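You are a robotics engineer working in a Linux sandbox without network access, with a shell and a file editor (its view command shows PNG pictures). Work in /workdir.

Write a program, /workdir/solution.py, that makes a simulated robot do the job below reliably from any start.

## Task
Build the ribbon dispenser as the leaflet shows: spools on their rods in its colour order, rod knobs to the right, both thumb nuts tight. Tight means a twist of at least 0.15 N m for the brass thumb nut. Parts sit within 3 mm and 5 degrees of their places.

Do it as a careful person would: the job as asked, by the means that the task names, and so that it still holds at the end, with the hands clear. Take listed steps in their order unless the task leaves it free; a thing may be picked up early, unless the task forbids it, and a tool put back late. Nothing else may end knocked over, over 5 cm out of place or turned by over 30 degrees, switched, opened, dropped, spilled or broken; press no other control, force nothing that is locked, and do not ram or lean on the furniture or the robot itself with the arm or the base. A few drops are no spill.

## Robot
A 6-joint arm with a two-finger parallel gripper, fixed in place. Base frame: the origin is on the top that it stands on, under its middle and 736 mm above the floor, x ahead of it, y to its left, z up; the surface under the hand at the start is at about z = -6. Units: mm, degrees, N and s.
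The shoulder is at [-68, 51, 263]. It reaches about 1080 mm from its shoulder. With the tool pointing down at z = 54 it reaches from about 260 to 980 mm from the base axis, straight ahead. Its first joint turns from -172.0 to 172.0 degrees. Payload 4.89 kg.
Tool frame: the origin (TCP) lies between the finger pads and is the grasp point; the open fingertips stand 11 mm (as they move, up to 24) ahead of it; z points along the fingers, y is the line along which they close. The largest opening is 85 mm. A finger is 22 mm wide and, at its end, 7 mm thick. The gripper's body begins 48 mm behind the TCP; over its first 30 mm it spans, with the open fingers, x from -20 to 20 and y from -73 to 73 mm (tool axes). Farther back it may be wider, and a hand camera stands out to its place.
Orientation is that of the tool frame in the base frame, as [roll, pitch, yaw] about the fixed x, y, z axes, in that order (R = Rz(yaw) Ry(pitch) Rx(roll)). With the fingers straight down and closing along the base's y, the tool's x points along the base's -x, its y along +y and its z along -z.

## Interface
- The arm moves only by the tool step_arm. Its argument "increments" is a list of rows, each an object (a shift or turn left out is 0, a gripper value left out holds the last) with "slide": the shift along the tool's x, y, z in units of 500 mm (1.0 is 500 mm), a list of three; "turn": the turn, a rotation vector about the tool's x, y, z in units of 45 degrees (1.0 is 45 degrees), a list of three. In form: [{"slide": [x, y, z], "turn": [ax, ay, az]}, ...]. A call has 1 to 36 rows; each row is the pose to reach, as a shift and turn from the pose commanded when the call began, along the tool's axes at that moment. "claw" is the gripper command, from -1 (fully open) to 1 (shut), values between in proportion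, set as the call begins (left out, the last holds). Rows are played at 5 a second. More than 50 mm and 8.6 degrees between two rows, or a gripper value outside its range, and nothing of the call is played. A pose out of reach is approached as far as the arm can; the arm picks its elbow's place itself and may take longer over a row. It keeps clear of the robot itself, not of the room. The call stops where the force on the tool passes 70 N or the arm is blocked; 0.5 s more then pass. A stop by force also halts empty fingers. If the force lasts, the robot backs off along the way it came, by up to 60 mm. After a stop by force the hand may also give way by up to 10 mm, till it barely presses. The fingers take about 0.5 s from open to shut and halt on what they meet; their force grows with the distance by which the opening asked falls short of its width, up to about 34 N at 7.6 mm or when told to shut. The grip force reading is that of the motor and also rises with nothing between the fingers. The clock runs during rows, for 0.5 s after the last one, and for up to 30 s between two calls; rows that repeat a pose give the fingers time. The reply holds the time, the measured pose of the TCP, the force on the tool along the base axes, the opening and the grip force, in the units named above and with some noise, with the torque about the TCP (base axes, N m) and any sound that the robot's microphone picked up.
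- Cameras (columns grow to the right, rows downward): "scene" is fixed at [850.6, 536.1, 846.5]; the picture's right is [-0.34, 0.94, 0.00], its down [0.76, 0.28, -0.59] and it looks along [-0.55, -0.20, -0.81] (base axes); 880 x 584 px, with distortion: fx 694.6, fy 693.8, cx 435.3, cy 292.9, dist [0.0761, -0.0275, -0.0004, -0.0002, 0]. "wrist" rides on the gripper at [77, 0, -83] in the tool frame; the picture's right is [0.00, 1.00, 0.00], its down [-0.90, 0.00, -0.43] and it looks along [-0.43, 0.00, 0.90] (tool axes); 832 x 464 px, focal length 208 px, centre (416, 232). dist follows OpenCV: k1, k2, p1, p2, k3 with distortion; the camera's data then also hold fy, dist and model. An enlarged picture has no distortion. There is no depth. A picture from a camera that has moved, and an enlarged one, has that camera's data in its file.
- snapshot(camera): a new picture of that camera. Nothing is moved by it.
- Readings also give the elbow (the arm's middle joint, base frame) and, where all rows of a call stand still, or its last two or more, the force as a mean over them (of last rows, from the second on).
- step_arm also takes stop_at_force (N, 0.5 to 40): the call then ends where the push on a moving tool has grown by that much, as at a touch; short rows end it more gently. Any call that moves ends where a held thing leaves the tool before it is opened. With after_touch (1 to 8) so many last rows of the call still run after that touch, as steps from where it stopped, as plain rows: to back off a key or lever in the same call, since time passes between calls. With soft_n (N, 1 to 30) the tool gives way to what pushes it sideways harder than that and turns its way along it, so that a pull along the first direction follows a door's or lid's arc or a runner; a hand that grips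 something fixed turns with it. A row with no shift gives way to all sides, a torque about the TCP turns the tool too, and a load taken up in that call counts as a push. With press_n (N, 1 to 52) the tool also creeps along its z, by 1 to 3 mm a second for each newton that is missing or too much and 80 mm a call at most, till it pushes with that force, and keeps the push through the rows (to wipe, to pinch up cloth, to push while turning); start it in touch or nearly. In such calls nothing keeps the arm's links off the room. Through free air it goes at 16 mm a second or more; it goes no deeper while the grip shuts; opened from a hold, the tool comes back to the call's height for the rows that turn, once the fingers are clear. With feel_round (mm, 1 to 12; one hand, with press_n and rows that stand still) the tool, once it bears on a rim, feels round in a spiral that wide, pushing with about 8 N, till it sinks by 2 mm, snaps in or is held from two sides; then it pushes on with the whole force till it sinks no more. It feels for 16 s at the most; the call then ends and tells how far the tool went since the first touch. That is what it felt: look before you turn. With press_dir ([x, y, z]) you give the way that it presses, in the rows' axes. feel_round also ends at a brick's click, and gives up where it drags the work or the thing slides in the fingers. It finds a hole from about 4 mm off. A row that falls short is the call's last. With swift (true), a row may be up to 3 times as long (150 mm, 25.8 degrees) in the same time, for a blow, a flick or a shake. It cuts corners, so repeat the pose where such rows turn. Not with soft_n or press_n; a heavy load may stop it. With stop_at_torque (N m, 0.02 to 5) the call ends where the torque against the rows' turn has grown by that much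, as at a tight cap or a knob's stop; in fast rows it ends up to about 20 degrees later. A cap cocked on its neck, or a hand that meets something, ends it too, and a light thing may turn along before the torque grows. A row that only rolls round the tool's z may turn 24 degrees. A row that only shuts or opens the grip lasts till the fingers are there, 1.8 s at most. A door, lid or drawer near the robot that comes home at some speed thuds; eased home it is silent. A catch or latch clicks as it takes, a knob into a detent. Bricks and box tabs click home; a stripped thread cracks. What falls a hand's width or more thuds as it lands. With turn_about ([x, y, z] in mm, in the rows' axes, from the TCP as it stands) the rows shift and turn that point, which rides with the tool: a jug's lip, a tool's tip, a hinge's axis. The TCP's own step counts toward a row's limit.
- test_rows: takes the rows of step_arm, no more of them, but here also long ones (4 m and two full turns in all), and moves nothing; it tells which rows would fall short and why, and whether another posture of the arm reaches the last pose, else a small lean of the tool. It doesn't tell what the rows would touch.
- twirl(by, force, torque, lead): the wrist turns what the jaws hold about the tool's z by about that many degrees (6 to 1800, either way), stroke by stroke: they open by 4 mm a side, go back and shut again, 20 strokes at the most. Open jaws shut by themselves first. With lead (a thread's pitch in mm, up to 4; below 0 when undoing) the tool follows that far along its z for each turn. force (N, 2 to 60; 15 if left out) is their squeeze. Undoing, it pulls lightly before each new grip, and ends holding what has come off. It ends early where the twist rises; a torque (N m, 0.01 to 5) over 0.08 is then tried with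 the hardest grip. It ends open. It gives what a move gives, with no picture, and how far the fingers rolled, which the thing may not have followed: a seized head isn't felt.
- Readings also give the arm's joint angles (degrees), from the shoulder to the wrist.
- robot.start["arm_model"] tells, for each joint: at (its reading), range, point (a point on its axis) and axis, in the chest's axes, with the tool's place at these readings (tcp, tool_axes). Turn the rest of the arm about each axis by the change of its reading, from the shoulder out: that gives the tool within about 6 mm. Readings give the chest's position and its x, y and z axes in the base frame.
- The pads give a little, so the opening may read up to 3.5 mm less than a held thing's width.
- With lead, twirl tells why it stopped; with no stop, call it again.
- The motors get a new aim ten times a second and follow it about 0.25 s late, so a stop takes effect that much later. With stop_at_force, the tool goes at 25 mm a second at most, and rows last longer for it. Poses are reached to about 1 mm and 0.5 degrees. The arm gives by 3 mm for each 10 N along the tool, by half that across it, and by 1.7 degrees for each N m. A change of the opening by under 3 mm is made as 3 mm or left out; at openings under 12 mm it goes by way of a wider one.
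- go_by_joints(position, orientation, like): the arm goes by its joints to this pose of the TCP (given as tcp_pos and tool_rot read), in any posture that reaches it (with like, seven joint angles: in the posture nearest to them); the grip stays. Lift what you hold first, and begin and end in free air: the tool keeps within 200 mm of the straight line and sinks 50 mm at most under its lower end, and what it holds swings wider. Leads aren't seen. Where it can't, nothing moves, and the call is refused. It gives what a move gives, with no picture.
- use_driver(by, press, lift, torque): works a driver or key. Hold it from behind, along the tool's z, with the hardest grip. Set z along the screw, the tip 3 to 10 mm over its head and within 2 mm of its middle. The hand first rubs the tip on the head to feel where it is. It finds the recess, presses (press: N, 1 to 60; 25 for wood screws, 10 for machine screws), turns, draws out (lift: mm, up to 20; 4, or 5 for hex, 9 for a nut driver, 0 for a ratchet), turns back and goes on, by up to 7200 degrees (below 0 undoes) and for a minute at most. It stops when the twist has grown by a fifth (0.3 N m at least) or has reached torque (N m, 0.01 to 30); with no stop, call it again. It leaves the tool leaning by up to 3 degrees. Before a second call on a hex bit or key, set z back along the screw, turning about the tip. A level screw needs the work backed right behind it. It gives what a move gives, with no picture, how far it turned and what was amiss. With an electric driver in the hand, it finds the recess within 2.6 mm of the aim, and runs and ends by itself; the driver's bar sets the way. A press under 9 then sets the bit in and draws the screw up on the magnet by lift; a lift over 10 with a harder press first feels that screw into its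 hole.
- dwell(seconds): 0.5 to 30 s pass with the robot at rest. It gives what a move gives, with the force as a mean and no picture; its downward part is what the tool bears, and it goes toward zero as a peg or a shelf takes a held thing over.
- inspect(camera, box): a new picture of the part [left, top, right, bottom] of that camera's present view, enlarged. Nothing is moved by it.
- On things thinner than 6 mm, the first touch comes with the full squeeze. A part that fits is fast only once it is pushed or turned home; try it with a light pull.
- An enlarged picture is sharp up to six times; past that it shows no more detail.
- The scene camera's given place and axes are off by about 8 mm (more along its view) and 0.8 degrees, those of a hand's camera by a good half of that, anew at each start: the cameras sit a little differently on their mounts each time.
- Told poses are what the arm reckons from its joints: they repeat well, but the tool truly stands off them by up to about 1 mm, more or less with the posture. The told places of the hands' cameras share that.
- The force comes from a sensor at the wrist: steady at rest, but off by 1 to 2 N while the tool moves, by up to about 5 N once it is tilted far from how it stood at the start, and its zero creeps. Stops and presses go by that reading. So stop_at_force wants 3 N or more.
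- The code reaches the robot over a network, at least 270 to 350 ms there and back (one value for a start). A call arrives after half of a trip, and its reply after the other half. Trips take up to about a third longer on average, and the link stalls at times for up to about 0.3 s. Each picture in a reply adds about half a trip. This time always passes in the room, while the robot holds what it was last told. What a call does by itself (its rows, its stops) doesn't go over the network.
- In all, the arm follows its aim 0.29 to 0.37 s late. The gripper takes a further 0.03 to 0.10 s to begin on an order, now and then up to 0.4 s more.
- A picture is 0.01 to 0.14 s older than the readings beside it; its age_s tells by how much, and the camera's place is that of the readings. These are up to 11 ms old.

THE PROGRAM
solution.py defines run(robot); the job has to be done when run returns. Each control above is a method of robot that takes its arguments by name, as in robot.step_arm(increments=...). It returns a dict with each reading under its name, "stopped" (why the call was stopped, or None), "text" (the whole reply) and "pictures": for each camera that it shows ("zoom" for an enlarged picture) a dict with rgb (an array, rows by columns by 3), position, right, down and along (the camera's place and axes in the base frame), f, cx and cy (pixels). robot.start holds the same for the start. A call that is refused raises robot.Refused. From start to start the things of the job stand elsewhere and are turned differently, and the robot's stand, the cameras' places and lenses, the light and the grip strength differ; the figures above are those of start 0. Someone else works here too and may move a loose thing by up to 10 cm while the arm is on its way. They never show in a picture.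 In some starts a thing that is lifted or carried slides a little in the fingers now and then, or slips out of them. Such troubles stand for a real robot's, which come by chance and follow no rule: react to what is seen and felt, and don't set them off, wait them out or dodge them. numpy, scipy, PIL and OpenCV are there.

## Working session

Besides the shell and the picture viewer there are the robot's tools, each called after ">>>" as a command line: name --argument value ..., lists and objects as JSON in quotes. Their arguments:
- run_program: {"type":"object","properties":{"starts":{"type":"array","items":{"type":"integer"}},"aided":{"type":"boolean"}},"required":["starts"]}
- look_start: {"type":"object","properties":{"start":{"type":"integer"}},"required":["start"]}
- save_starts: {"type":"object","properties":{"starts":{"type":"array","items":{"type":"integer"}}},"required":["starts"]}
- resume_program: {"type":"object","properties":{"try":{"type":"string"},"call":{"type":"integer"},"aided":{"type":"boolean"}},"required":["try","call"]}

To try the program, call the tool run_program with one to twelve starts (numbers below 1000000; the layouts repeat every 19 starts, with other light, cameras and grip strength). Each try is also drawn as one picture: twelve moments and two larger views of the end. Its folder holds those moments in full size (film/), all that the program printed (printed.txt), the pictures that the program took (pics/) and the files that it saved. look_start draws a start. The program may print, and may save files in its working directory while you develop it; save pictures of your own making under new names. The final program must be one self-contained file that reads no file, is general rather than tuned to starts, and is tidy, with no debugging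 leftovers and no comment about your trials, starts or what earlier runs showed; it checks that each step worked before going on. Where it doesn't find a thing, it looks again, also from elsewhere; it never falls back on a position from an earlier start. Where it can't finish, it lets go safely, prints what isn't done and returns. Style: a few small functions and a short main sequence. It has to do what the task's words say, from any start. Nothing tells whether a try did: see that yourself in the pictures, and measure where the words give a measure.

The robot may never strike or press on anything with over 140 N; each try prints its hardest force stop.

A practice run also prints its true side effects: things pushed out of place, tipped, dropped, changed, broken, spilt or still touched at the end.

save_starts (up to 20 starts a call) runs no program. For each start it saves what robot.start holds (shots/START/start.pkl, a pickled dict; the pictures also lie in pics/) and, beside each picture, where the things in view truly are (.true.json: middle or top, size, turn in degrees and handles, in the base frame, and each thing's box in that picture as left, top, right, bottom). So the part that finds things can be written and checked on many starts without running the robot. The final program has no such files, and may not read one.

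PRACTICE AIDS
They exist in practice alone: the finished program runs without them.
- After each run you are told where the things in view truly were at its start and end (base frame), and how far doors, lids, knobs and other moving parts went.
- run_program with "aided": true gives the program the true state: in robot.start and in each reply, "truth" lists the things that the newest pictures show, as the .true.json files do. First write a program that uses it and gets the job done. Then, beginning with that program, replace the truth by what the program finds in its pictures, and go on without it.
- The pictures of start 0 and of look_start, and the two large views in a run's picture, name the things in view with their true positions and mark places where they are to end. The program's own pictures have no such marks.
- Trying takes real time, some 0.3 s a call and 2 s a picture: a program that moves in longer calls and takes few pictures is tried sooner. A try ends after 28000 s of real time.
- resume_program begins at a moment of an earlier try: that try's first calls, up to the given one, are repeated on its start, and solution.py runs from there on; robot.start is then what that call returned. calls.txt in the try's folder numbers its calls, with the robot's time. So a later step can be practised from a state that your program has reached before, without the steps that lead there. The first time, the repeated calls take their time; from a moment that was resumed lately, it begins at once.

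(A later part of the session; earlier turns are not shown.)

```bash
cd /workdir && sed -n 1,520p solution.py
```

```text
"""Builds the ribbon dispenser as its leaflet shows.

Parts are found by matching their edges in pictures. Poses are 4 x 4 matrices in the robot's base
frame (mm, degrees). The dispenser's own frame lies under the middle of its base, with x to the
right and y to the back.
"""
import itertools
from collections import Counter, namedtuple
from contextlib import suppress
from dataclasses import dataclass

import cv2
import numpy as np
from numpy.linalg import inv, norm
from scipy.optimize import least_squares
from scipy.spatial.transform import Rotation


# ---------------------------------------------------------------- poses

def shift(x=0.0, y=0.0, z=0.0):
    pose = np.eye(4)
    pose[:3, 3] = x, y, z
    return pose


def turn(x=0.0, y=0.0, z=0.0):
    """A turn by the rotation vector (x, y, z)."""
    pose = np.eye(4)
    pose[:3, :3] = Rotation.from_rotvec([x, y, z], degrees=True).as_matrix()
    return pose


def offset(six):
    """The pose, or poses, of three shifts and a rotation vector."""
    six = np.asarray(six, float)
    pose = np.tile(np.eye(4), six.shape[:-1] + (1, 1))
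    pose[..., :3, :3] = Rotation.from_rotvec(six[..., 3:], degrees=True).as_matrix()
    pose[..., :3, 3] = six[..., :3]
    return pose


def between(a, b):
    """The three shifts and the rotation vector that lead from a to b, in a's axes."""
    step = inv(a) @ b
    return np.r_[step[:3, 3], Rotation.from_matrix(step[:3, :3]).as_rotvec(degrees=True)]


def apply(pose, points):
    return np.asarray(points) @ pose[:3, :3].T + pose[:3, 3]


def unit(vectors):
    return vectors / (norm(vectors, axis=-1, keepdims=True) + 1e-9)


def wrap(angle):
    return (angle + 180) % 360 - 180


def bearing(vector):
    return np.degrees(np.arctan2(vector[1], vector[0]))


def apart(a, b):
    """The level distance between two poses."""
    return norm(a[:2, 3] - b[:2, 3])


# ---------------------------------------------------------------- shapes
# A shape is a table of points on edges: place, direction, the normals of the two faces that meet
# there and, for the outline of a round shaft, its signed radius.

def edge(a, b, face=(0, 0, 1), other=(0, 0, 1), radius=0.0):
    a, b = np.array(a, float), np.array(b, float)
    count = max(1, round(norm(b - a) / 4))
    return np.array([np.r_[a + (b - a) * (i + 0.5) / count, unit(b - a), face, other, radius]
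                     for i in range(count)])


def outline(corners, z, up=1, sides=False):
    """A closed line, counter-clockwise, on a face that looks up or down."""
    rows = []
    for a, b in zip(corners, np.roll(corners, -1, 0)):
        other = unit(np.array([b[1] - a[1], a[0] - b[0], 0])) if sides else (0, 0, up)
        rows.append(edge((*a, z), (*b, z), (0, 0, up), other))
    return np.vstack(rows)


def prism(corners, low, high):
    return np.vstack([outline(corners, high, 1, True), outline(corners, low, -1, True)])


def circle(radius, x=0.0, y=0.0):
    angles = np.linspace(0, 2 * np.pi, 8 + 4 * int(radius / 3), endpoint=False)
    return np.c_[np.cos(angles), np.sin(angles)] * radius / np.cos(angles[1] / 2) + (x, y)


def rectangle(length, width, x=0.0, y=0.0):
    return np.array([(-1, -1), (1, -1), (1, 1), (-1, 1)]) * (length / 2, width / 2) + (x, y)


def moved(shape, pose):
    turned = (shape[:, 3:12].reshape(-1, 3) @ pose[:3, :3].T).reshape(-1, 9)
    return np.c_[apply(pose, shape[:, :3]), turned, shape[:, 12]]


def block(xs, ys, zs):
    return np.array(list(itertools.product(xs, ys, zs)), float)


def distances(points, pose, half):
    """How far points lie outside a solid: a box, or a cylinder where two of its half sizes are equal."""
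    local = abs(apply(inv(pose), points))
    pair = [axis for axis in range(3) if half.count(half[axis]) == 2]
    if pair:
        local[..., pair] = norm(local[..., pair], axis=-1, keepdims=True)
    return (local - half).max(-1)


def body_points(half):
    """Points all through a solid."""
    points = block(*(np.linspace(-size, size, 2 * int(size / 8) + 3) for size in half))
    return points[distances(points, np.eye(4), half) < 2]


def base_shape():
    slots = [outline(rectangle(9.3, 81.7, x, 17), 21.2) for x in (-40.5, 40.5)]
    collars = [outline(circle(7, x, -70), 30) for x in (-50, 50)]
    return np.vstack([outline(rectangle(149.7, 180), 21.2), *slots, *collars])


def panel_shape():
    half = [(58, 14), (58, 49), (48, 59), (38.5, 59), (35.5, 56), (35.5, 40), (24.5, 40), (24.5, 56), (21.5, 59)]
    profile = np.array(half + [(-x, z) for x, z in half[::-1]]) - (0, 29.5)
    ridges = [edge((x, -4, z), (x, 4, z)) for x, z in profile if z > 15]
    faces = moved(prism(profile, -4, 4), turn(x=90))
    return np.vstack([faces[(faces[:, 2] > 0) | (abs(faces[:, 0]) > 40)], *ridges * 3])


def spool_shape(ribbon_weight=1):
    """The ribbon's borders can be weighted: they alone tell apart spools that touch."""
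    rings = [outline(circle(r), 11.5 * up, up) for r in (23.7, 11, 6.3) for up in (1, -1)]
    borders = [outline(circle(26), z, 0, True) for z in (-9.4, 9.4)]
    return np.vstack([prism(circle(26), -11, 11), *rings, *borders * ribbon_weight])


def rod_shape(bare_length=98):
    both = (0, 0, 1), (0, 0, -1)
    shaft = [edge((-42, 0, 0), (bare_length - 42, 0, 0), *both, radius) for radius in (5, -5)]
    knob = [edge((-64, 0, 0), (-48, 0, 0), *both, radius) for radius in (8.3, -8.3)]
    ends = np.vstack([prism(circle(8.1), -66.4, -45.9), *[outline(circle(2.3), 67, 1, True)] * 3])
    return np.vstack([*shaft, *knob * 3, moved(ends, turn(y=90))])


def bar_shape():
    edges = prism(rectangle(127.2, 19.3), -4.5, 4.5)
    holes = [outline(circle(4, x), 4.5 * up, up) for x in (-50, 50) for up in (1, -1)]
    return np.vstack([edges, *[edges[abs(edges[:, 4]) > 0.5], *holes] * 2])


def nut_shape():
    holes = [outline(circle(3.05), 7.5 * up, up) for up in (1, -1)]
    return np.vstack([prism(circle(12.4), -7.5, 7.5), *holes * 2])


# ---------------------------------------------------------------- the hand

def pointing(heading, lean=0.0):
    """Fingers down, camera towards heading; a positive lean tips the hand away from the camera's side."""
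    return turn(z=heading) @ turn(x=180) @ turn(y=lean)


def fingertip(opening):
    """How far the fingertips stand ahead of the TCP."""
    return np.sqrt(57.15 ** 2 - (opening / 2 - 6) ** 2) - 33


def finger_solids(opening):
    """The corners of the pads, fingers and links, in the tool frame."""
    half, tip = opening / 2, fingertip(opening)
    pad = block((-11, 11), (half - 0.8, half + 7.5), (tip - 38, tip))
    finger = block((-8, 8), (half, half + 14), (tip - 48, tip - 9))
    links = np.vstack([block((-19.5, 19.5), (half, half + 31), (tip - 56, tip - 38)),
                       block((-19.5, 19.5), (6, 45 + half * 0.65), (-85,))])
    return [solid * (1, side, 1) for solid in (pad, finger, links) for side in (1, -1)]


def hand_points(opening):
    """Points all over the fingers, the hand's body, its camera and the wrist, in the tool frame."""
    rest = [block((-38, 38), (-38, 38), (-78, -125)), block((-55, -33), (-18, 18), (-85, -122)),
            block((64, 98), (-12, 12), (-85, -118)), block((-50, 50), (-50, 50), (-125, -200, -290))]
    return np.vstack([np.linspace(a, b, 5) for solid in finger_solids(opening) + rest
                      for a, b in itertools.combinations(solid, 2)])


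# ---------------------------------------------------------------- the kit
# Colour tests take hue, saturation and brightness at a kind's spots, for one pose or many.

RIBBONS = {"red": (358, 0.64), "yellow": (49, 0.65), "teal": (186, 0.61),
           "blue": (225, 0.62), "purple": (263, 0.46), "pink": (330, 0.32)}


def in_picture(hue, saturation, brightness):
    return brightness.min(-1) > 0


def ribbon_gaps(hue, saturation):
    """How unlike each of the ribbons these colours are."""
    return np.array([np.median(np.hypot(wrap(hue - tone), 80 * (saturation - depth)), -1)
                     for tone, depth in RIBBONS.values()])


def ribbon(hue, saturation, brightness):
    return ribbon_gaps(hue, saturation).min(0) < 20


def green(hue, saturation, brightness):
    return ((abs(hue - 153) < 40) & (saturation > 0.12) & (saturation < 0.5)).mean(-1) > 0.8


def steel(hue, saturation, brightness):
    return (saturation < np.where(hue < 180, 0.2, 0.42)).mean(-1) > 0.7


def steel_with_knob(hue, saturation, brightness):
    knob, shaft = brightness[..., :6], brightness[..., 12:]
    dark = np.sort(knob)[..., 4] < np.minimum(0.48 * brightness.max(-1), 0.6 * shaft.max(-1))
    return dark & in_picture(hue, saturation, brightness) & steel(hue, saturation, brightness)


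# A way of lying: its pose over the board, and how far a first guess at it may be off, in the part's axes.
Rest = namedtuple("Rest", "pose play", defaults=[(4, 2.5, 0, 0, 0, 2)])
# A way of holding: the tool's pose, the width held, the opening on the way there and the pose in which
# it puts the part down. A grip with which the part cannot be fitted names the one to take then.
Grip = namedtuple("Grip", "tool width opening put_down then", defaults=[None])
Part = namedtuple("Part", "name kind pose play", defaults=[(1.5, 1.5, 1.5, 1, 1, 1)])


@dataclass(eq=False)
class Kind:
    """What is known of one kind of part, in a frame at its middle."""
    name: str
    shape: np.ndarray
    half: tuple                 # half its size
    spots: np.ndarray           # where its colours are read
    looks: object               # the test of those colours
    twins: list                 # the turns that leave it as it is
    rests: list                 # how it is laid out
    tilts: tuple = ()           # at which to look for it once it has fallen
    grips: tuple = ()
    support: float = 0.55       # the share of its edges that a picture has to show
    rack: tuple = ()            # the blocks on which it is laid out: their x and half size
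    squeeze: float = 85.0       # how far past its width the fingers may shut; shut fully, they can fling a round part
    echoes: tuple = (0,)        # the shifts along its x by which its edges nearly repeat


def upright(width, depth):
    """A grip from above, with the fingertips this far under the part's middle."""
    return shift(z=fingertip(width) - depth) @ pointing(0)


def slanted(width, depth):
    """A grip that lets the hand give the part a quarter turn, with the pads' corners this far under its middle."""
    return shift(z=-depth) @ pointing(0, 45) @ shift(11, 0, -fingertip(width))


def symmetries(step, flips=(0, 180)):
    return [turn(z=angle) @ turn(x=flip) for angle in range(0, 360, step) for flip in flips]


def tilts(axis, *angles):
    return [turn(**{axis: angle}) for angle in angles]


def slid(grip, *places):
    """A grip, shifted to other places along the part, for when its own is in the way."""
    return [grip._replace(tool=shift(x) @ grip.tool, then=grip.then or grip) for x in places]


def panel_grips():
    top = Grip(shift(z=29.5) @ pointing(0), 8, 30, shift(z=29.5))
    corner = top._replace(tool=shift(-22, 0, 18) @ pointing(0, 45))
    raising = Grip(turn(x=-90) @ slanted(59, 2.3), 59, 76, shift(z=58) @ turn(y=90) @ turn(x=90), then=corner)
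    flat = Grip(turn(x=-90) @ upright(59, 2.3), 59, 72, shift(z=4) @ turn(x=90), then=raising)
    mirrored = raising._replace(tool=turn(x=180) @ raising.tool)
    askew = [Grip(turn(x=-tilt) @ upright(57, rise), 57, 67, shift(z=rise + 3) @ turn(x=tilt), then=raising)
             for tilt, rise in ((76, 8), (104, 8), (62, 15), (118, 15))]
    return top, corner, raising, mirrored, flat, *askew, *slid(top, -48), *slid(corner, -34), *slid(flat, -30, 30)


def spool_grips():
    rim = Grip(turn(y=-90) @ upright(52, 6), 52, 72, shift(z=26) @ turn(y=90))
    raising = Grip(slanted(52, 8), 52, 68, rim.put_down, then=rim)
    flat = Grip(upright(52, 4), 52, 62, shift(z=11), then=raising)
    faces = Grip(turn(y=-90) @ turn(z=90) @ upright(22, 0), 22, 34, rim.put_down, then=rim)
    return rim, raising, faces, flat


def rod_grips():
    deep = Grip(shift(-56) @ pointing(0, 20) @ shift(-3, 0, 8 - fingertip(17)), 17, 32, shift(z=7) @ turn(y=1.8))
    shallow = deep._replace(tool=deep.tool @ shift(2, 0, -5), opening=28)
    shaft = Grip(upright(10, 4), 10, 24, deep.put_down, then=shallow)
    steep = deep._replace(tool=shift(-54) @ upright(17, 3), opening=28)
    return deep, shallow, steep, shaft, *slid(shaft, -28, 35)


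def bar_grips():
    flat = Grip(upright(20, 3), 20, 34, shift(z=4.5))
    tipping = Grip(turn(x=-90) @ upright(9, -1), 9, 24, shift(z=10.5) @ turn(x=50), then=flat)
    return flat, *slid(flat, -28, -55), tipping, *slid(tipping, -35, 35)


def nut_grips():
    top = Grip(upright(26, 1.5), 26, 42, shift(z=7.5))
    return top, Grip(shift(-5) @ slanted(26, 5), 26, 40, top.put_down, then=top)


BASE = Kind("base", base_shape(), (75, 90, 22), np.zeros((1, 3)), in_picture, [np.eye(4)],
            [Rest(shift(z=z)) for z in (-9, 0, 9)])
PANEL = Kind("panel", panel_shape(), (58, 4, 29.5), block((-45, -15, 0, 15, 45), (0,), (20,)), green,
             symmetries(180, (0,)), [Rest(shift(z=31.5))], tilts("x", 0, 30, 55, 75, 90, 110, 130),
             panel_grips(), support=0.42, rack=[(0, (55, 22, 16))], echoes=(0, -10, 10))
SPOOL = Kind("spool", spool_shape(), (26, 26, 11), np.pad(circle(3) * 5, ((0, 0), (0, 1))), ribbon, symmetries(10),
             [Rest(shift(z=11), (2.5, 2.5, 2, 6, 6, 0)), Rest(shift(z=26) @ turn(y=90), (0, 6, 2.5, 5, 0, 0))],
             tilts("x", 0, 25, 50, 70, 90), spool_grips(), squeeze=5.0)
ROD = Kind("rod", rod_shape(), (67, 8.5, 8.5),
           np.vstack([block((-62, -56, -50), (-4, 4), (2,)), block((-75, -60, -45), (-16, 16), (0,)),
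                      block(range(-35, 60, 12), (0,), (2,))]), steel_with_knob,
           tilts("x", 0, -25, 25), [Rest(shift(z=17))], tilts("y", 0, 12, -12, -25), rod_grips(),
           rack=[(x, (4, 22, 17)) for x in (-31, 39)])
BAR = Kind("bar", bar_shape(), (64, 10, 4.5), block((-36, -12, 12, 36), (-4, 4), (0,)), steel, symmetries(180),
           [Rest(shift(z=16.5))], tilts("x", 0, 35, 65, 90), bar_grips(),
           support=0.6, rack=[(x, (4, 22, 12)) for x in (-35, 35)])
NUT = Kind("nut", nut_shape(), (13, 13, 7.5), np.zeros((1, 3)), in_picture, symmetries(10),
           [Rest(shift(z=7.5))], tilts("x", 0, 40, 90), nut_grips())
KINDS = {kind.name: kind for kind in (PANEL, SPOOL, ROD, BAR, NUT)}
# How some parts look once they are fitted, and the share of these edges that a picture has to show.
FITTED = {SPOOL: (spool_shape(ribbon_weight=3), 0.6), ROD: (rod_shape(bare_length=12), 0.4)}


def fallen_rests(kind):
    """How a part may lie once it has fallen: on the board, or on top of something."""
    points = body_points(kind.half)
    return [Rest(shift(z=floor - apply(tilt, points)[:, 2].min()) @ tilt, (4, 4, 4, 7, 7, 7))
            for tilt in kind.tilts for floor in (0, 14, 28, 48)]


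def squared(kind, pose):
    """A round part's pose, turned about its axis till its y is level; an axis all but upright or level is made so."""
    if kind is ROD:
        return pose @ turn(x=-np.degrees(np.arctan2(pose[2, 1], pose[2, 2])))
    if kind not in (SPOOL, NUT):
        return pose
    tilt = np.degrees(np.arctan2(norm(pose[:2, 2]), pose[2, 2]))
    square = 90 * round(tilt / 90)
    level_y = turn(z=bearing(pose[:, 2])) @ turn(y=square if abs(tilt - square) < 5 else tilt)
    return shift(*pose[:3, 3]) @ level_y


# ---------------------------------------------------------------- seeing

def blur(image, sigma):
    return cv2.GaussianBlur(image, (0, 0), sigma)


def sample(image, pixels):
    """The image's values at an array of (column, row) places."""
    count = pixels.size // 2
    places = np.resize(np.float32(pixels), (count // 512 + 1, 512, 2))
    values = cv2.remap(image, places, None, cv2.INTER_LINEAR)
    return values.reshape(-1, *image.shape[2:])[:count].reshape(pixels.shape[:-1] + image.shape[2:])


def edge_field(rgb):
    """Per pixel, the cosine and sine of twice the angle of a sharp edge's normal, else zeros."""
    image = blur(np.float32(rgb), 0.8)
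    gx, gy = (cv2.Scharr(image, cv2.CV_32F, *order, scale=1 / 32) for order in ((1, 0), (0, 1)))
    field = np.dstack([(gx * gx - gy * gy).sum(2), (2 * gx * gy).sum(2)])
    power, near = norm(field, axis=2), np.ones((5, 5), np.uint8)
    grain = (1.2 + 0.012 * image.mean(2)) ** 2
    return field / (cv2.dilate(power, near) + 4 * cv2.erode(power, near) + grain)[..., None]


def white_of(rgb):
    """The tint of most of a picture."""
    pixels = np.float32(rgb[::8, ::8].reshape(-1, 3))
    pixels = np.vstack([pixels[(pixels.max(1) < 250) & (pixels.min(1) > 60)], np.ones(3)])
    return np.median(pixels / pixels.mean(1, keepdims=True), 0)


def doubled(normal):
    return np.stack([normal[..., 0] ** 2 - normal[..., 1] ** 2, 2 * normal[..., 0] * normal[..., 1]], -1)


def across(direction):
    return unit(np.stack([-direction[..., 1], direction[..., 0]], -1))


class View:
    """A picture with its camera."""

    def __init__(self, picture, mount=np.eye(4)):
        self.rgb, self.focal, self.white = picture["rgb"], picture["f"], white_of(picture["rgb"])
        self.centre = np.array([picture["cx"], picture["cy"]]) - 0.5
        self.told = shift(*picture["position"])
        axes = np.column_stack([picture["right"], picture["down"], picture["along"]])
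        self.told[:3, :3] = Rotation.from_matrix(axes).as_matrix()
        self.pose = self.told @ mount
        self.field = edge_field(self.rgb)
        self.clear = np.pad(np.ones(np.subtract(self.rgb.shape[:2], 8), np.uint8), 4)
        self.screens, self.layers = [], {}

    def project(self, points):
        local = (points - self.pose[:3, 3]) @ self.pose[:3, :3]
        return self.centre + self.focal * local[..., :2] / np.maximum(local[..., 2:], 1)

    def scale(self, points):
        """Pixels per millimetre at these points."""
        return self.focal / np.maximum((points - self.pose[:3, 3]) @ self.pose[:3, 2], 1)

    def shows(self, points):
        return sample(self.clear, self.project(points)) > 0

    def colours(self, points):
        """Hue, saturation and brightness at these points."""
        rgb = np.float32(sample(self.rgb, self.project(points)) / self.white)
        return np.moveaxis(cv2.cvtColor(rgb.reshape(1, -1, 3), cv2.COLOR_RGB2HSV).reshape(rgb.shape), -1, 0)

    def hide(self, solids):
        for corners in solids:
            hull = cv2.convexHull(np.int32(self.project(corners)))
            cv2.fillConvexPoly(self.clear, hull, 0)
        self.field *= self.clear[..., None]

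    def layer(self, middle, reach):
        """The edge field, in cells of 2 mm, of the picture laid onto the level plane through a point."""
        if (*middle, reach) not in self.layers:
            line = np.arange(-reach, reach + 1.0)
            pixels = self.project(np.dstack([*np.meshgrid(line, line), np.zeros((len(line),) * 2)]) + middle)
            field = edge_field(sample(self.rgb, pixels)) * sample(self.clear, pixels)[..., None]
            self.layers[(*middle, reach)] = cv2.split(blur(field, 1.5)[::2, ::2])
        return self.layers[(*middle, reach)]

    def facing(self, shape, pose):
        """The rows of a shape that show from here, with the outlines of shafts put in place."""
        rays = unit(apply(inv(pose), self.pose[:3, 3]) - shape[:, :3])
        shape = shape.copy()
        shape[:, :3] += shape[:, 12:] * unit(np.cross(shape[:, 3:6], rays))
        front = np.maximum((shape[:, 6:9] * rays).sum(1), (shape[:, 9:12] * rays).sum(1)) > 0.1
        front &= self.shows(apply(pose, shape[:, :3]))
        lines = apply(pose, shape[:, None, :3] + np.arange(2, 130, 4)[:, None] * rays[:, None])
        for screen, half in self.screens:
            if apart(screen, pose) > 15:
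                front &= distances(lines, screen, half).min(1) > 0
        return shape[front]

    def draw(self, shape, poses):
        """The pixels of a shape's points in one or many poses, and the edges' normals there."""
        axes = np.swapaxes(poses[..., :3, :3], -1, -2)
        points = shape[:, :3] @ axes + poses[..., None, :3, 3]
        pixels = self.project(points)
        return pixels, across(self.project(points + 0.1 * shape[:, 3:6] @ axes) - pixels)

    def match(self, shape, pose, reach):
        """For each row, the pixel of a like edge within reach (mm), its normal, and whether there is one."""
        pixels, normals = self.draw(shape, pose)
        span = np.maximum(reach * self.scale(apply(pose, shape[:, :3])), 1.2)[:, None]

        def likeness(steps):
            places = pixels[:, None] + steps[..., None] * normals[:, None]
            return (sample(self.field, places) * doubled(normals)[:, None]).sum(2)

        line = np.linspace(-1, 1, 41)
        best = (likeness(span * line) * (1 - 0.5 * line ** 2)).argmax(1)
        steps = span * line[best, None] + 2 * line
        weights = likeness(steps)
        found = weights[:, 20] > 0.3
        weights = np.maximum(weights - 0.6 * weights[:, 20:21], 1e-6)
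        step = (steps * weights).sum(1) / weights.sum(1)
        return pixels + step[:, None] * normals, normals, found & (abs(step) < span[:, 0])


def sweep(view, kind, rest, ground, reach, count):
    """The likeliest poses of a thing that rests in a certain way within reach of a point on the board."""
    shape = moved(kind.shape, rest.pose)
    shape = shape[(abs(shape[:, 5]) < 0.7) & (shape[:, [8, 11]].max(1) > 0.4)]
    shape[:, :2] += shape[:, 12:] * across(shape[:, 3:5])
    shape = shape[np.linspace(0, len(shape) - 1, min(len(shape), 70)).astype(int)]
    margin, cells = int(norm(kind.half) / 2) + 2, reach + 1
    layers = [view.layer(ground + (0, 0, z), reach + 2 * margin) for z in 3 * np.round(shape[:, 2] / 3)]
    line = np.arange(-reach, reach + 1.0, 2)
    places = np.dstack([*np.meshgrid(line, line), np.zeros((cells, cells))]) + ground
    period = next(angle for angle in (10, 180, 360)
                  if any(np.allclose(turn(z=angle) @ rest.pose, rest.pose @ twin) for twin in kind.twins))
    best, best_turn = np.zeros((cells, cells), np.float32), np.zeros((cells, cells))
    for angle in range(0, period, 4 if max(kind.half) > 30 else 10):
        turned, score = moved(shape, turn(z=angle)), np.zeros_like(best)
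        corners = np.round(turned[:, :2] / 2).astype(int) + margin
        for (column, row), layer, weights in zip(corners, layers, doubled(across(turned[:, 3:5]))):
            for field, weight in zip(layer, weights / len(shape)):
                cv2.scaleAdd(field[row:row + cells, column:column + cells], weight, score, score)
        better = score > np.maximum(best, 0.035)
        if better.any():
            spots = places[better][:, None] + apply(turn(z=angle) @ rest.pose, kind.spots)
            better[better] = kind.looks(*view.colours(spots))
        best[better], best_turn[better] = score[better], angle
    peaks = (best == cv2.dilate(best, np.ones((9, 9)))) & (best > 0)
    order = np.argsort(-best[peaks])[:count]
    return [shift(*place) @ turn(z=angle) @ rest.pose
            for place, angle in zip(places[peaks][order], best_turn[peaks][order])]


def settle(views, shape, pose, spread):
    """The step from a pose that best covers edges, by random search; spread is in the axes of the pose."""
    def cover(view, rows, poses, softness):
        pixels, normals = view.draw(rows, poses)
        return (sample(blur(view.field, softness * view.scale(pose[:3, 3])), pixels) * doubled(normals)).sum((1, 2))

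    shown = [(view, rows) for view in views if len(rows := view.facing(shape, pose)) >= 8]
```

```bash
cd /workdir && sed -n 520,1000p solution.py
```

```text
    shown = [(view, rows) for view in views if len(rows := view.facing(shape, pose)) >= 8]
    if not shown:
        return np.zeros(6)
    random = np.random.default_rng(0)
    steps = random.normal(size=(1500, 6)) * spread
    for softness in (1.5, 1.0, 0.7, 0.5, 0.3):
        score = sum(cover(view, rows, pose @ offset(steps), softness) for view, rows in shown)
        best = steps[np.argsort(-score)[:20]]
        jitter = 0.6 * best.std(0) + 0.02 * np.array(spread)
        steps = np.vstack([best, best[random.integers(0, 10, 400)] + random.normal(size=(400, 6)) * jitter])
    return best[0]


def refine(views, shape, pose, spread, reaches, first_step=(0,) * 6, mount_spread=(0,) * 6):
    """Least-squares fit of a pose, and of the camera's mount if that is given a spread, to edges."""
    spreads = np.r_[spread, mount_spread]
    free, cameras = spreads > 0, [view.pose for view in views]

    def assume(values):
        steps = np.zeros(12)
        steps[free] = values * spreads[free]
        for view, camera in zip(views, cameras):
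            view.pose = camera @ offset(steps[6:])
        return pose @ offset(steps[:6])

    def misses(values, matches, reach):
        placed = assume(values)
        gaps = [((view.project(apply(placed, points)) - pixels) * normals).sum(1) / view.scale(apply(placed, points))
                for view, points, pixels, normals in matches]
        gaps = np.concatenate(gaps) * 4 / reach
        return np.r_[0.4 * np.sign(gaps) * np.sqrt(np.log1p(gaps ** 2)), values]

    values = np.r_[first_step, np.zeros(6)][free] / spreads[free]
    for reach in reaches:
        placed, matches = assume(values), []
        for view in views:
            rows = view.facing(shape, placed)
            if len(rows):
                pixels, normals, found = view.match(rows, placed, reach)
                matches.append((view, rows[found, :3], pixels[found], normals[found]))
        if matches:
            values = least_squares(misses, values, args=(matches, reach), max_nfev=20).x
    return assume(values)


def support(view, shape, pose):
    """The share of a shape's edges that the picture shows where they should be."""
    rows = view.facing(shape, pose)
    return view.match(rows, pose, 0.7)[2].sum() / max(len(rows), 0.16 * len(shape)) if len(rows) else 0.0


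def fit(view, shape, pose, spread, reaches=(1.5, 0.8)):
    """The support for, and the pose of, a shape that is expected near a pose."""
    pose = refine([view], shape, pose, spread, reaches, settle([view], shape, pose, spread))
    return support(view, shape, pose), pose


def trace(view, shape, seen, pose):
    """The edges of a shape that a picture shows at one pose, shifted so as to lie exactly on it at another."""
    rows = view.facing(shape, seen)
    pixels, _, found = view.match(rows, seen, 0.8)
    points = apply(pose, rows[:, :3])
    points += (pixels - view.project(points)) / view.scale(points)[:, None] @ view.pose[:3, :2].T
    return np.c_[apply(inv(pose), points), rows[:, 3:12], np.zeros(len(rows))][found]


def name_of(view, kind, pose):
    """What the thing at a pose is called, if its colours suit its kind."""
    colours = view.colours(apply(pose, kind.spots))
    if not kind.looks(*colours):
        return None
    return list(RIBBONS)[ribbon_gaps(*colours[:2]).argmin()] if kind is SPOOL else kind.name


def best_first(entries):
    return sorted(entries, key=lambda entry: -entry[0])


def find_parts(view, ground, reach):
    """All parts that lie as they are laid out, within reach of a point on the board."""
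    fits = [(*fit(view, kind.shape, pose, rest.play), kind, rest) for kind in KINDS.values() for rest in kind.rests
            for pose in sweep(view, kind, rest, ground, reach, 6)]
    found = []
    for share, pose, kind, rest in best_first(fits):
        name = name_of(view, kind, pose)
        if name and share > kind.support and all(apart(pose, other.pose) > 22 for other in found):
            found.append(Part(name, kind, squared(kind, pose), rest.play))
    return found


def find_fallen(views, name, last, ground, others):
    """The poses, best first, that several views suggest for a part last seen at a pose; others are those like it."""
    def is_it(pose):
        rays = [unit(place[:3, 3] - views[0].pose[:3, 3]) for place in (pose, *others)]
        distinct = all(norm(ray - rays[0]) > 0.05 for ray in rays[1:])
        return distinct and any(name_of(view, kind, pose) == name for view in views)

    def match_all(pose, reaches, first_step=(0,) * 6):
        pose = refine(views, kind.shape, pose, (8,) * 6, reaches, first_step)
        return np.mean([support(view, kind.shape, pose) for view in views]), squared(kind, pose)

    kind = KINDS.get(name, SPOOL)
    fits = [match_all(last, (1.5, 0.8), settle(views, kind.shape, last, (3,) * 6))]
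    for view in views[0], views[-1]:
        guesses = [fit(view, kind.shape, pose, rest.play) for rest in fallen_rests(kind)
                   for pose in list(filter(is_it, sweep(view, kind, rest, ground, 120, 40)))[:2]]
        for _, pose in best_first(guesses)[:5]:
            ray = unit(pose[:3, 3] - view.pose[:3, 3])
            fits += [match_all(shift(*depth * ray) @ pose, (3, 2, 1.2, 0.8)) for depth in range(-16, 17, 8)]
    for _ in range(2):
        fits = [entry for entry in best_first(fits) if is_it(entry[1])]
        fits += [match_all(pose, (1.2, 0.8), settle(views, kind.shape, pose, (4,) * 6)) for _, pose in fits[:6]]
    return [Part(name, kind, pose) for share, pose in best_first(fits) if share > 0.55 and is_it(pose)]


def find_base(view, ground, reach, spread=(5, 5, 6, 0, 0, 2), ruled_out=()):
    """The support for, and the pose of, the dispenser's base within reach of a point on the board."""
    fits = [fit(view, BASE.shape, pose, spread, (3, 1.5))
            for rest in BASE.rests for pose in sweep(view, BASE, rest, ground, reach, 3 + 2 * len(ruled_out))
            if all(apart(pose, place) > 150 for place in ruled_out)]
    return best_first(fits + [(0, shift(*ground))])[0]


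# ---------------------------------------------------------------- the arm

FIRST_AXIS, WRIST_OFFSET, HAND_LENGTH = np.array([60.0, 0.0]), 134.0, 256.0


class Trouble(Exception):
    """A step has not worked."""


def homeward(pose):
    """The heading at which the last joint stands in the middle of its range, at a pose's place."""
    spoke = pose[:2, 3] - FIRST_AXIS
    return bearing(spoke) + 180 - np.degrees(np.arcsin(WRIST_OFFSET / max(norm(spoke), WRIST_OFFSET)))


def heading_and_tilt(pose):
    """A tool pose's heading, counted from where the last joint is centred, and its tilt as a rotation vector."""
    axis = np.cross((0, 0, -1), pose[:3, 2])
    tilt = unit(axis) * np.degrees(np.arctan2(norm(axis), -pose[2, 2]))
    home = homeward(pose)
    return np.r_[home + wrap(bearing((turn(*-tilt) @ pose)[:, 0]) - home), tilt]


def uncramped(pose):
    """A tool pose, shifted outward if the wrist is so near that the arm would meet the robot's body."""
    wrist = apply(pose, (0, 0, -HAND_LENGTH))
    spoke, least = wrist[:2] - FIRST_AXIS, 285 + 0.45 * max(275 - wrist[2], 0)
    return shift(*unit(spoke) * max(least - norm(spoke), 0)) @ pose


def line_of_poses(start, goal, step):
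    a, b = (np.r_[pose[:3, 3], heading_and_tilt(pose)] for pose in (start, goal))
    count = int(max(norm(b[:3] - a[:3]) / step, (abs(b[3] - a[3]) + norm(b[4:] - a[4:])) / 8.4)) + 1
    poses = [start]
    for p in np.linspace(a, b, count + 1)[1:]:
        way = between(poses[-1], uncramped(shift(*p[:3]) @ turn(*p[4:]) @ pointing(p[3])))
        poses += list(poses[-1] @ offset(np.linspace(0 * way, way, int(norm(way[:3]) / step) + 2)[1:]))
    return poses[1:]


def path_through(poses, step):
    path = [poses[0]]
    for goal in poses[1:]:
        path += line_of_poses(path[-1], uncramped(goal), step)
    return path[1:]


def rows_of(steps):
    return [{"slide": (step[:3] / 500).tolist(), "turn": (step[3:] / 45).tolist()} for step in steps]


class Arm:
    """Moves to poses given in the base frame and takes pictures with the hand's camera."""

    def __init__(self, robot):
        self.robot, self.reply = robot, robot.start
        self.start = self.aim = self.pose
        self.lens = View(robot.start["pictures"]["wrist"])
        self.camera, self.mount = inv(self.pose) @ self.lens.told, np.eye(4)

    @property
    def pose(self):
        pose = shift(*self.reply["tcp_pos"])
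        pose[:3, :3] = Rotation.from_euler("xyz", self.reply["tool_rot"], degrees=True).as_matrix()
        return pose

    @property
    def opening(self):
        return self.reply["opening"]

    def can_reach(self, *goals):
        poses, steps = path_through((self.aim, *goals), 45), [np.zeros(6)]
        for pose in poses[::-(len(poses) // 36 + 1)][::-1]:
            step = between(self.aim, pose)
            if norm(step[3:] - steps[-1][3:]) > 180:
                step[3:] -= 360 * unit(step[3:])
            steps.append(step)
        try:
            return "every row is in reach" in self.robot.test_rows(increments=rows_of(steps[1:]))["text"]
        except self.robot.Refused:
            return False

    def play(self, steps, opening=None, **options):
        """Plays shifts and turns from the present aim; tells whether something stopped them."""
        if opening is not None:
            options["claw"] = 1 - 2 * opening / 85
        try:
            self.reply = self.robot.step_arm(increments=rows_of(steps), **options)
        except self.robot.Refused as refusal:
            raise Trouble("a move was refused") from refusal
        short = "out of reach" in self.reply["text"]
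        self.aim = self.pose if short or self.reply["stopped"] else self.aim @ offset(steps[-1])
        if short:
            raise Trouble("a pose is out of reach")
        return bool(self.reply["stopped"])

    def go(self, *goals, step=45.0, **options):
        """Goes through goals on straight lines and comes to rest; tells whether something stopped it."""
        poses = path_through((self.aim, *goals), step)
        poses += poses[-1:] * 2
        while poses:
            steps = [between(self.aim, pose) for pose in poses[:36]]
            steps = list(itertools.takewhile(lambda six: norm(six[3:]) < 170, steps))
            if self.play(steps, **options):
                return True
            poses = poses[len(steps):]
        error = between(self.aim, self.pose)
        self.aim = self.aim @ offset(error if norm(error[:3]) > 1.5 else error / 2)
        return False

    def move(self, *goals, **options):
        """Goes through goals that should be free."""
        if self.go(*goals, **options):
            raise Trouble(f"a move was stopped ({self.reply['stopped']})")

    def move_exactly(self, goal, **options):
        """Goes to a goal gently, and once more while the joints have come to rest beside it."""
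        for _ in range(4):
            self.move(goal, step=5, stop_at_force=5, **options)
            if norm(between(goal, self.pose)[:3]) < 0.7:
                return

    def nudge(self, direction, distance):
        """Goes a short way, and makes up for what the joints fall short of it or overrun it."""
        start = self.pose[:3, 3]
        for _ in range(5):
            rest = distance - (self.pose[:3, 3] - start) @ direction
            if abs(rest) < 0.3 or self.go(shift(*rest * direction) @ self.aim, step=3, stop_at_force=4):
                return

    def grip(self, opening):
        self.play(np.zeros((2, 6)), opening)

    def look(self, middle, half):
        """An enlarged picture of a space of this half size round a pose."""
        self.lens.pose = self.pose @ self.camera @ self.mount
        corners = self.lens.project(apply(middle, unit(block(*[(-1, 0, 1)] * 3)) * half))
        size = np.array(self.lens.rgb.shape[1::-1])
        low = np.clip(corners.min(0), 0, size - 80)
        high = np.clip(corners.max(0), low + 80, size)
        reply = self.robot.inspect(camera="wrist", box=[int(value) for value in (*low, *high)])
        view = View(reply["pictures"]["zoom"], self.mount)
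        view.hide(apply(self.pose, solid) for solid in finger_solids(self.opening))
        return view


# ---------------------------------------------------------------- the bench

TRAVEL_HEIGHT, LOOKOUT_HEIGHT = 150.0, 380.0
LOOKOUTS = (-190, -30), (0, -100), (190, -30), (290, -110), (290, 40), (0, 40), (-260, 20), (-230, -150)
BASE_VIEWS = ((0, 0, 0, -90), (0, 0, 35, -90), (130, 0, 0, -90), (0, -130, 0, 0),
              (0, 0, 0, 0), (0, 0, 35, 90), (130, 0, 0, 90))                # x, y, lean, swing
PAIRS = "panel", "rod", "nut"
STUDS = shift(-50, -70), shift(50, -70)
LEAFLET = shift(0, 330), (260, 150, 270)


def gaze(target, distance, lean, swing=0.0):
    """A tool pose from which the camera has a target in view."""
    return shift(*target[:3, 3]) @ pointing(homeward(target) + swing, lean) @ shift(0.6 * lean - 35, 0, 83 - distance)


class Bench:
    """What the robot knows of the work: where the dispenser and the parts are, and what the hand holds."""

    def __init__(self, robot):
        self.arm = Arm(robot)
        self.board = self.base = None       # the dispenser's frame, as first seen and now
        self.loose, self.racks = [], []
        self.built = []                     # parts with their poses in the dispenser's frame
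        self.held = None
        self.lost = {}                      # by name, where a part was last if it fell or was missed
        self.upset = set()                  # the names of parts that may no longer lie as they were laid out
        self.failed_grips = []              # tool poses that were chosen but have not given a hold
        self.overview = None

    def on_board(self, pose):
        return shift(*pose[:2, 3], self.board[2, 3]) @ turn(z=bearing(pose[:, 0]))

    def over_base(self, points):
        return (abs(apply(inv(self.base), points)[..., :2]) < BASE.half[:2]).all(-1).any()

    def solids(self):
        """The poses and half sizes of the built parts, then of the loose ones."""
        built = [(self.base @ part.pose, part.kind.half) for part in self.built]
        return built + [(part.pose, part.kind.half) for part in self.loose]

    def clearance(self, points, own=None):
        """How near points come to anything but the board and the part at own."""
        solids = [solid for solid in self.solids() if own is None or apart(solid[0], own) > 8] + self.racks
        solids += [(self.base, BASE.half), (self.board @ LEAFLET[0], LEAFLET[1])]
        solids += [(self.base @ stud, (5, 5, 50)) for stud in STUDS]
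        return min(distances(points, *solid).min() for solid in solids)

    def could_lie(self, part):
        """Tells whether a part would neither float nor be sunk into something."""
        points = apply(part.pose, body_points(part.kind.half))
        room, height = self.clearance(points, part.pose), points[:, 2].min() - self.board[2, 3]
        return height > -10 and room > (-20 if part.kind is PANEL else -12) and min(room, height) < 7

    def look(self, middle, half):
        view = self.arm.look(middle, half)
        view.screens = self.solids()
        if self.held:
            view.screens.append((self.arm.pose @ self.held.pose, self.held.part.kind.half))
        return view

    def travel(self, goal, **options):
        """Goes up, across and down to a goal."""
        height = max(self.board[2, 3] + TRAVEL_HEIGHT, min(self.arm.aim[2, 3], goal[2, 3]))
        first, last = (shift(z=max(height - pose[2, 3], 0)) @ pose for pose in (self.arm.aim, goal))
        self.arm.move(first, first, last, last, goal, **options)

    def views_of(self, ground, reach, *ways):
        """Yields views of the board from those of these distances, leans and swings that are free and in reach."""
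        for goal in (gaze(ground, *way) for way in ways):
            if self.clearance(apply(goal, hand_points(85))) > -20 and self.arm.can_reach(shift(z=40) @ goal, goal):
                self.travel(goal, opening=85)
                yield self.arm.look(ground, (reach, reach, 0))

    def sight_base(self):
        """Looks for the base with the scene camera, and makes sure of it with the hand's, from above the leaflet."""
        def fly_to(pose):
            goal = shift(z=LOOKOUT_HEIGHT - pose[2, 3]) @ pose
            if arm.can_reach(goal):
                arm.move(goal)

        arm, tried = self.arm, []
        height, width = arm.robot.start["pictures"]["scene"]["rgb"].shape[:2]
        arm.move(shift(z=LOOKOUT_HEIGHT - arm.aim[2, 3]) @ arm.aim, opening=85)
        for swing in (0, 25, -25):
            fly_to(turn(z=swing) @ arm.start)
            view = View(arm.robot.inspect(camera="scene", box=[0, 0, width, height])["pictures"]["zoom"])
            guess = shift(*find_base(view, np.array([400.0, 0, 0]), 600, ruled_out=tried)[1][:2, 3])
            fly_to(gaze(guess, 83, 0, -90))
            share, pose = find_base(arm.look(guess, (300, 300, 0)), guess[:3, 3], 220)
            if share > 0.72:
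                self.board = self.base = pose
                return fly_to(gaze(pose, 83, 0, -90))
            tried.append(guess)
        raise Trouble("the base is not in sight")

    def calibrate(self):
        """Finds the base and the true mount of the hand's camera from several views of the base."""
        middle, views, poses = self.base @ shift(z=22), [], []
        for x, y, lean, swing in BASE_VIEWS:
            self.arm.move(gaze(middle @ shift(x, y), 200, lean, swing))
            views.append(self.arm.look(middle, (130, 130, 0)))
            share, pose = find_base(views[-1], self.base[:3, 3], 120, (5, 5, 8, 1, 1, 2))
            if share < 0.6:
                raise Trouble("the base is not where it was seen")
            poses.append(pose)
        terms = np.vstack([np.c_[np.eye(3), -view.pose[:3, :3]] for view in views])
        places = np.linalg.lstsq(terms, np.concatenate([pose[:3, 3] for pose in poses]), rcond=None)[0]
        for view in views:
            view.pose = view.pose @ shift(*places[3:])
        pose = refine(views, BASE.shape, shift(*places[:3]) @ turn(z=bearing(poses[-1][:, 0])),
                      (5, 5, 5, 0, 0, 2), (4, 2, 1, 0.7), mount_spread=(5, 5, 5, 1, 1, 1))
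        if np.mean([support(view, BASE.shape, pose) for view in views]) < 0.7:
            raise Trouble("the views of the base do not agree")
        self.board = self.base = pose
        self.arm.mount = inv(views[0].told) @ views[0].pose

    def look_at_base(self):
        """Measures the base afresh, as it is loose."""
        view = self.look(self.base @ shift(z=22), (115, 135, 0))
        for play in (1.5, 6):
            share, pose = fit(view, BASE.shape, self.on_board(self.base), (play, play, 0.2, 0, 0, play / 2))
            if share > 0.6 and apart(pose, self.base) < 2 * play:
                self.base = pose
                return
        self.travel(gaze(self.base, 330, 0))
        view = self.look(self.base, (230, 230, 0))
        view.screens, others = [], view.screens[len(self.built):]
        pose = find_base(view, self.on_board(self.base)[:3, 3], 130, (3, 3, 3, 0, 0, 2))[1]
        view.screens = [(pose @ part.pose, part.kind.half) for part in self.built] + others
        if support(view, BASE.shape, pose) > 0.7:
            self.base = self.on_board(pose)
        raise Trouble("the base is not where it was")

    def survey(self, spot):
        """Looks down on a spot; notes and returns the loose parts round it."""
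        ground = self.on_board(spot)
        view = next(self.views_of(ground, 185, (340, 15), (300, 0), (280, 30), (260, -15), (300, 30, -90)), None)
        if not view:
            return []
        seen = [part for part in find_parts(view, ground[:3, 3], 180) if not self.over_base(part.pose[:3, 3])]

        def outdated(old):
            gone = apart(old.pose, ground) < 150 and view.shows(apply(old.pose, old.kind.shape[:, :3])).all()
            return gone or any(apart(old.pose, new.pose) < 22 or old.name == new.name in RIBBONS for new in seen)

        self.loose, self.overview = seen + [part for part in self.loose if not outdated(part)], view
        return seen

    def examine(self, name, spot, others):
        """Looks from several sides for a part that may lie in any way near a spot; notes and returns it."""
        ground = self.on_board(spot)
        ways = (250, 5), (250, 30), (230, 35, -90), (240, -15), (230, 35, 90), (230, 30, -45)
        views = list(itertools.islice(self.views_of(ground, 130, *ways), 3))
        if len(views) < 2:
            return None
        for view in views:
            view.screens = self.solids()[:len(self.built)]
        part = next(filter(self.could_lie, find_fallen(views, name, spot, ground[:3, 3], others)), None)
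        if part:
            self.loose = [old for old in self.loose if old.name != name or apart(old.pose, part.pose) > 22]
            self.lost[name] = part.pose
        return part

    def locate(self, name):
        """Looks for a part where it was last seen, then all over the board."""
        known = sorted((part.pose for part in self.loose if part.name == name), key=lambda pose: apart(pose, self.base))
        others = [self.base @ part.pose for part in self.built if part.name == name]
        spots = known + [self.board @ shift(*place) for place in LOOKOUTS]
        if name in self.lost:
            spots, others = [self.lost[name]] + spots, (others + known)[:1] if name in PAIRS else []
            self.upset.add(name)
        for spot in [] if name in self.upset else spots:
            found = [part for part in self.survey(spot) if part.name == name]
            if found:
                return min(found, key=lambda part: apart(part.pose, spot))
        for spot in spots:
            hints = [part.pose for part in self.survey(spot)
                     if part.name == name and all(apart(part.pose, other) > 15 for other in others)]
            for place in hints + [spot]:
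                part = self.examine(name, place, others)
                if part:
                    return part
        raise Trouble("the part is not to be found")


# ---------------------------------------------------------------- handling

# The part as it lay, the grip on it, its pose in the tool frame and its edges as the camera sees them.
Hold = namedtuple("Hold", "part grip pose edges")


def is_handy(tool):
    """Tells whether the arm's joints have some play left at a tool pose."""
    return abs(heading_and_tilt(tool)[0] - homeward(tool)) < 160 and apart(uncramped(shift(z=-12) @ tool), tool) == 0


def best_reachable(arm, choices):
    """Of (merit, tool pose, choice) entries, the best choice that the arm reaches."""
    for _, tool, choice in best_first(entry for entry in choices if is_handy(entry[1]))[:80]:
        if arm.can_reach(shift(z=110) @ tool @ shift(z=-65), shift(z=-10) @ tool):
            return choice
    raise Trouble("there is no room for the hand")


def regrips(grip):
    return 1 + regrips(grip.then) if grip.then else 0


def choose_grip(bench, part, grips, heading):
    """The grip on a part that has room, is quick to use and lies near a heading, with the part's turn for it."""
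    choices = []
```

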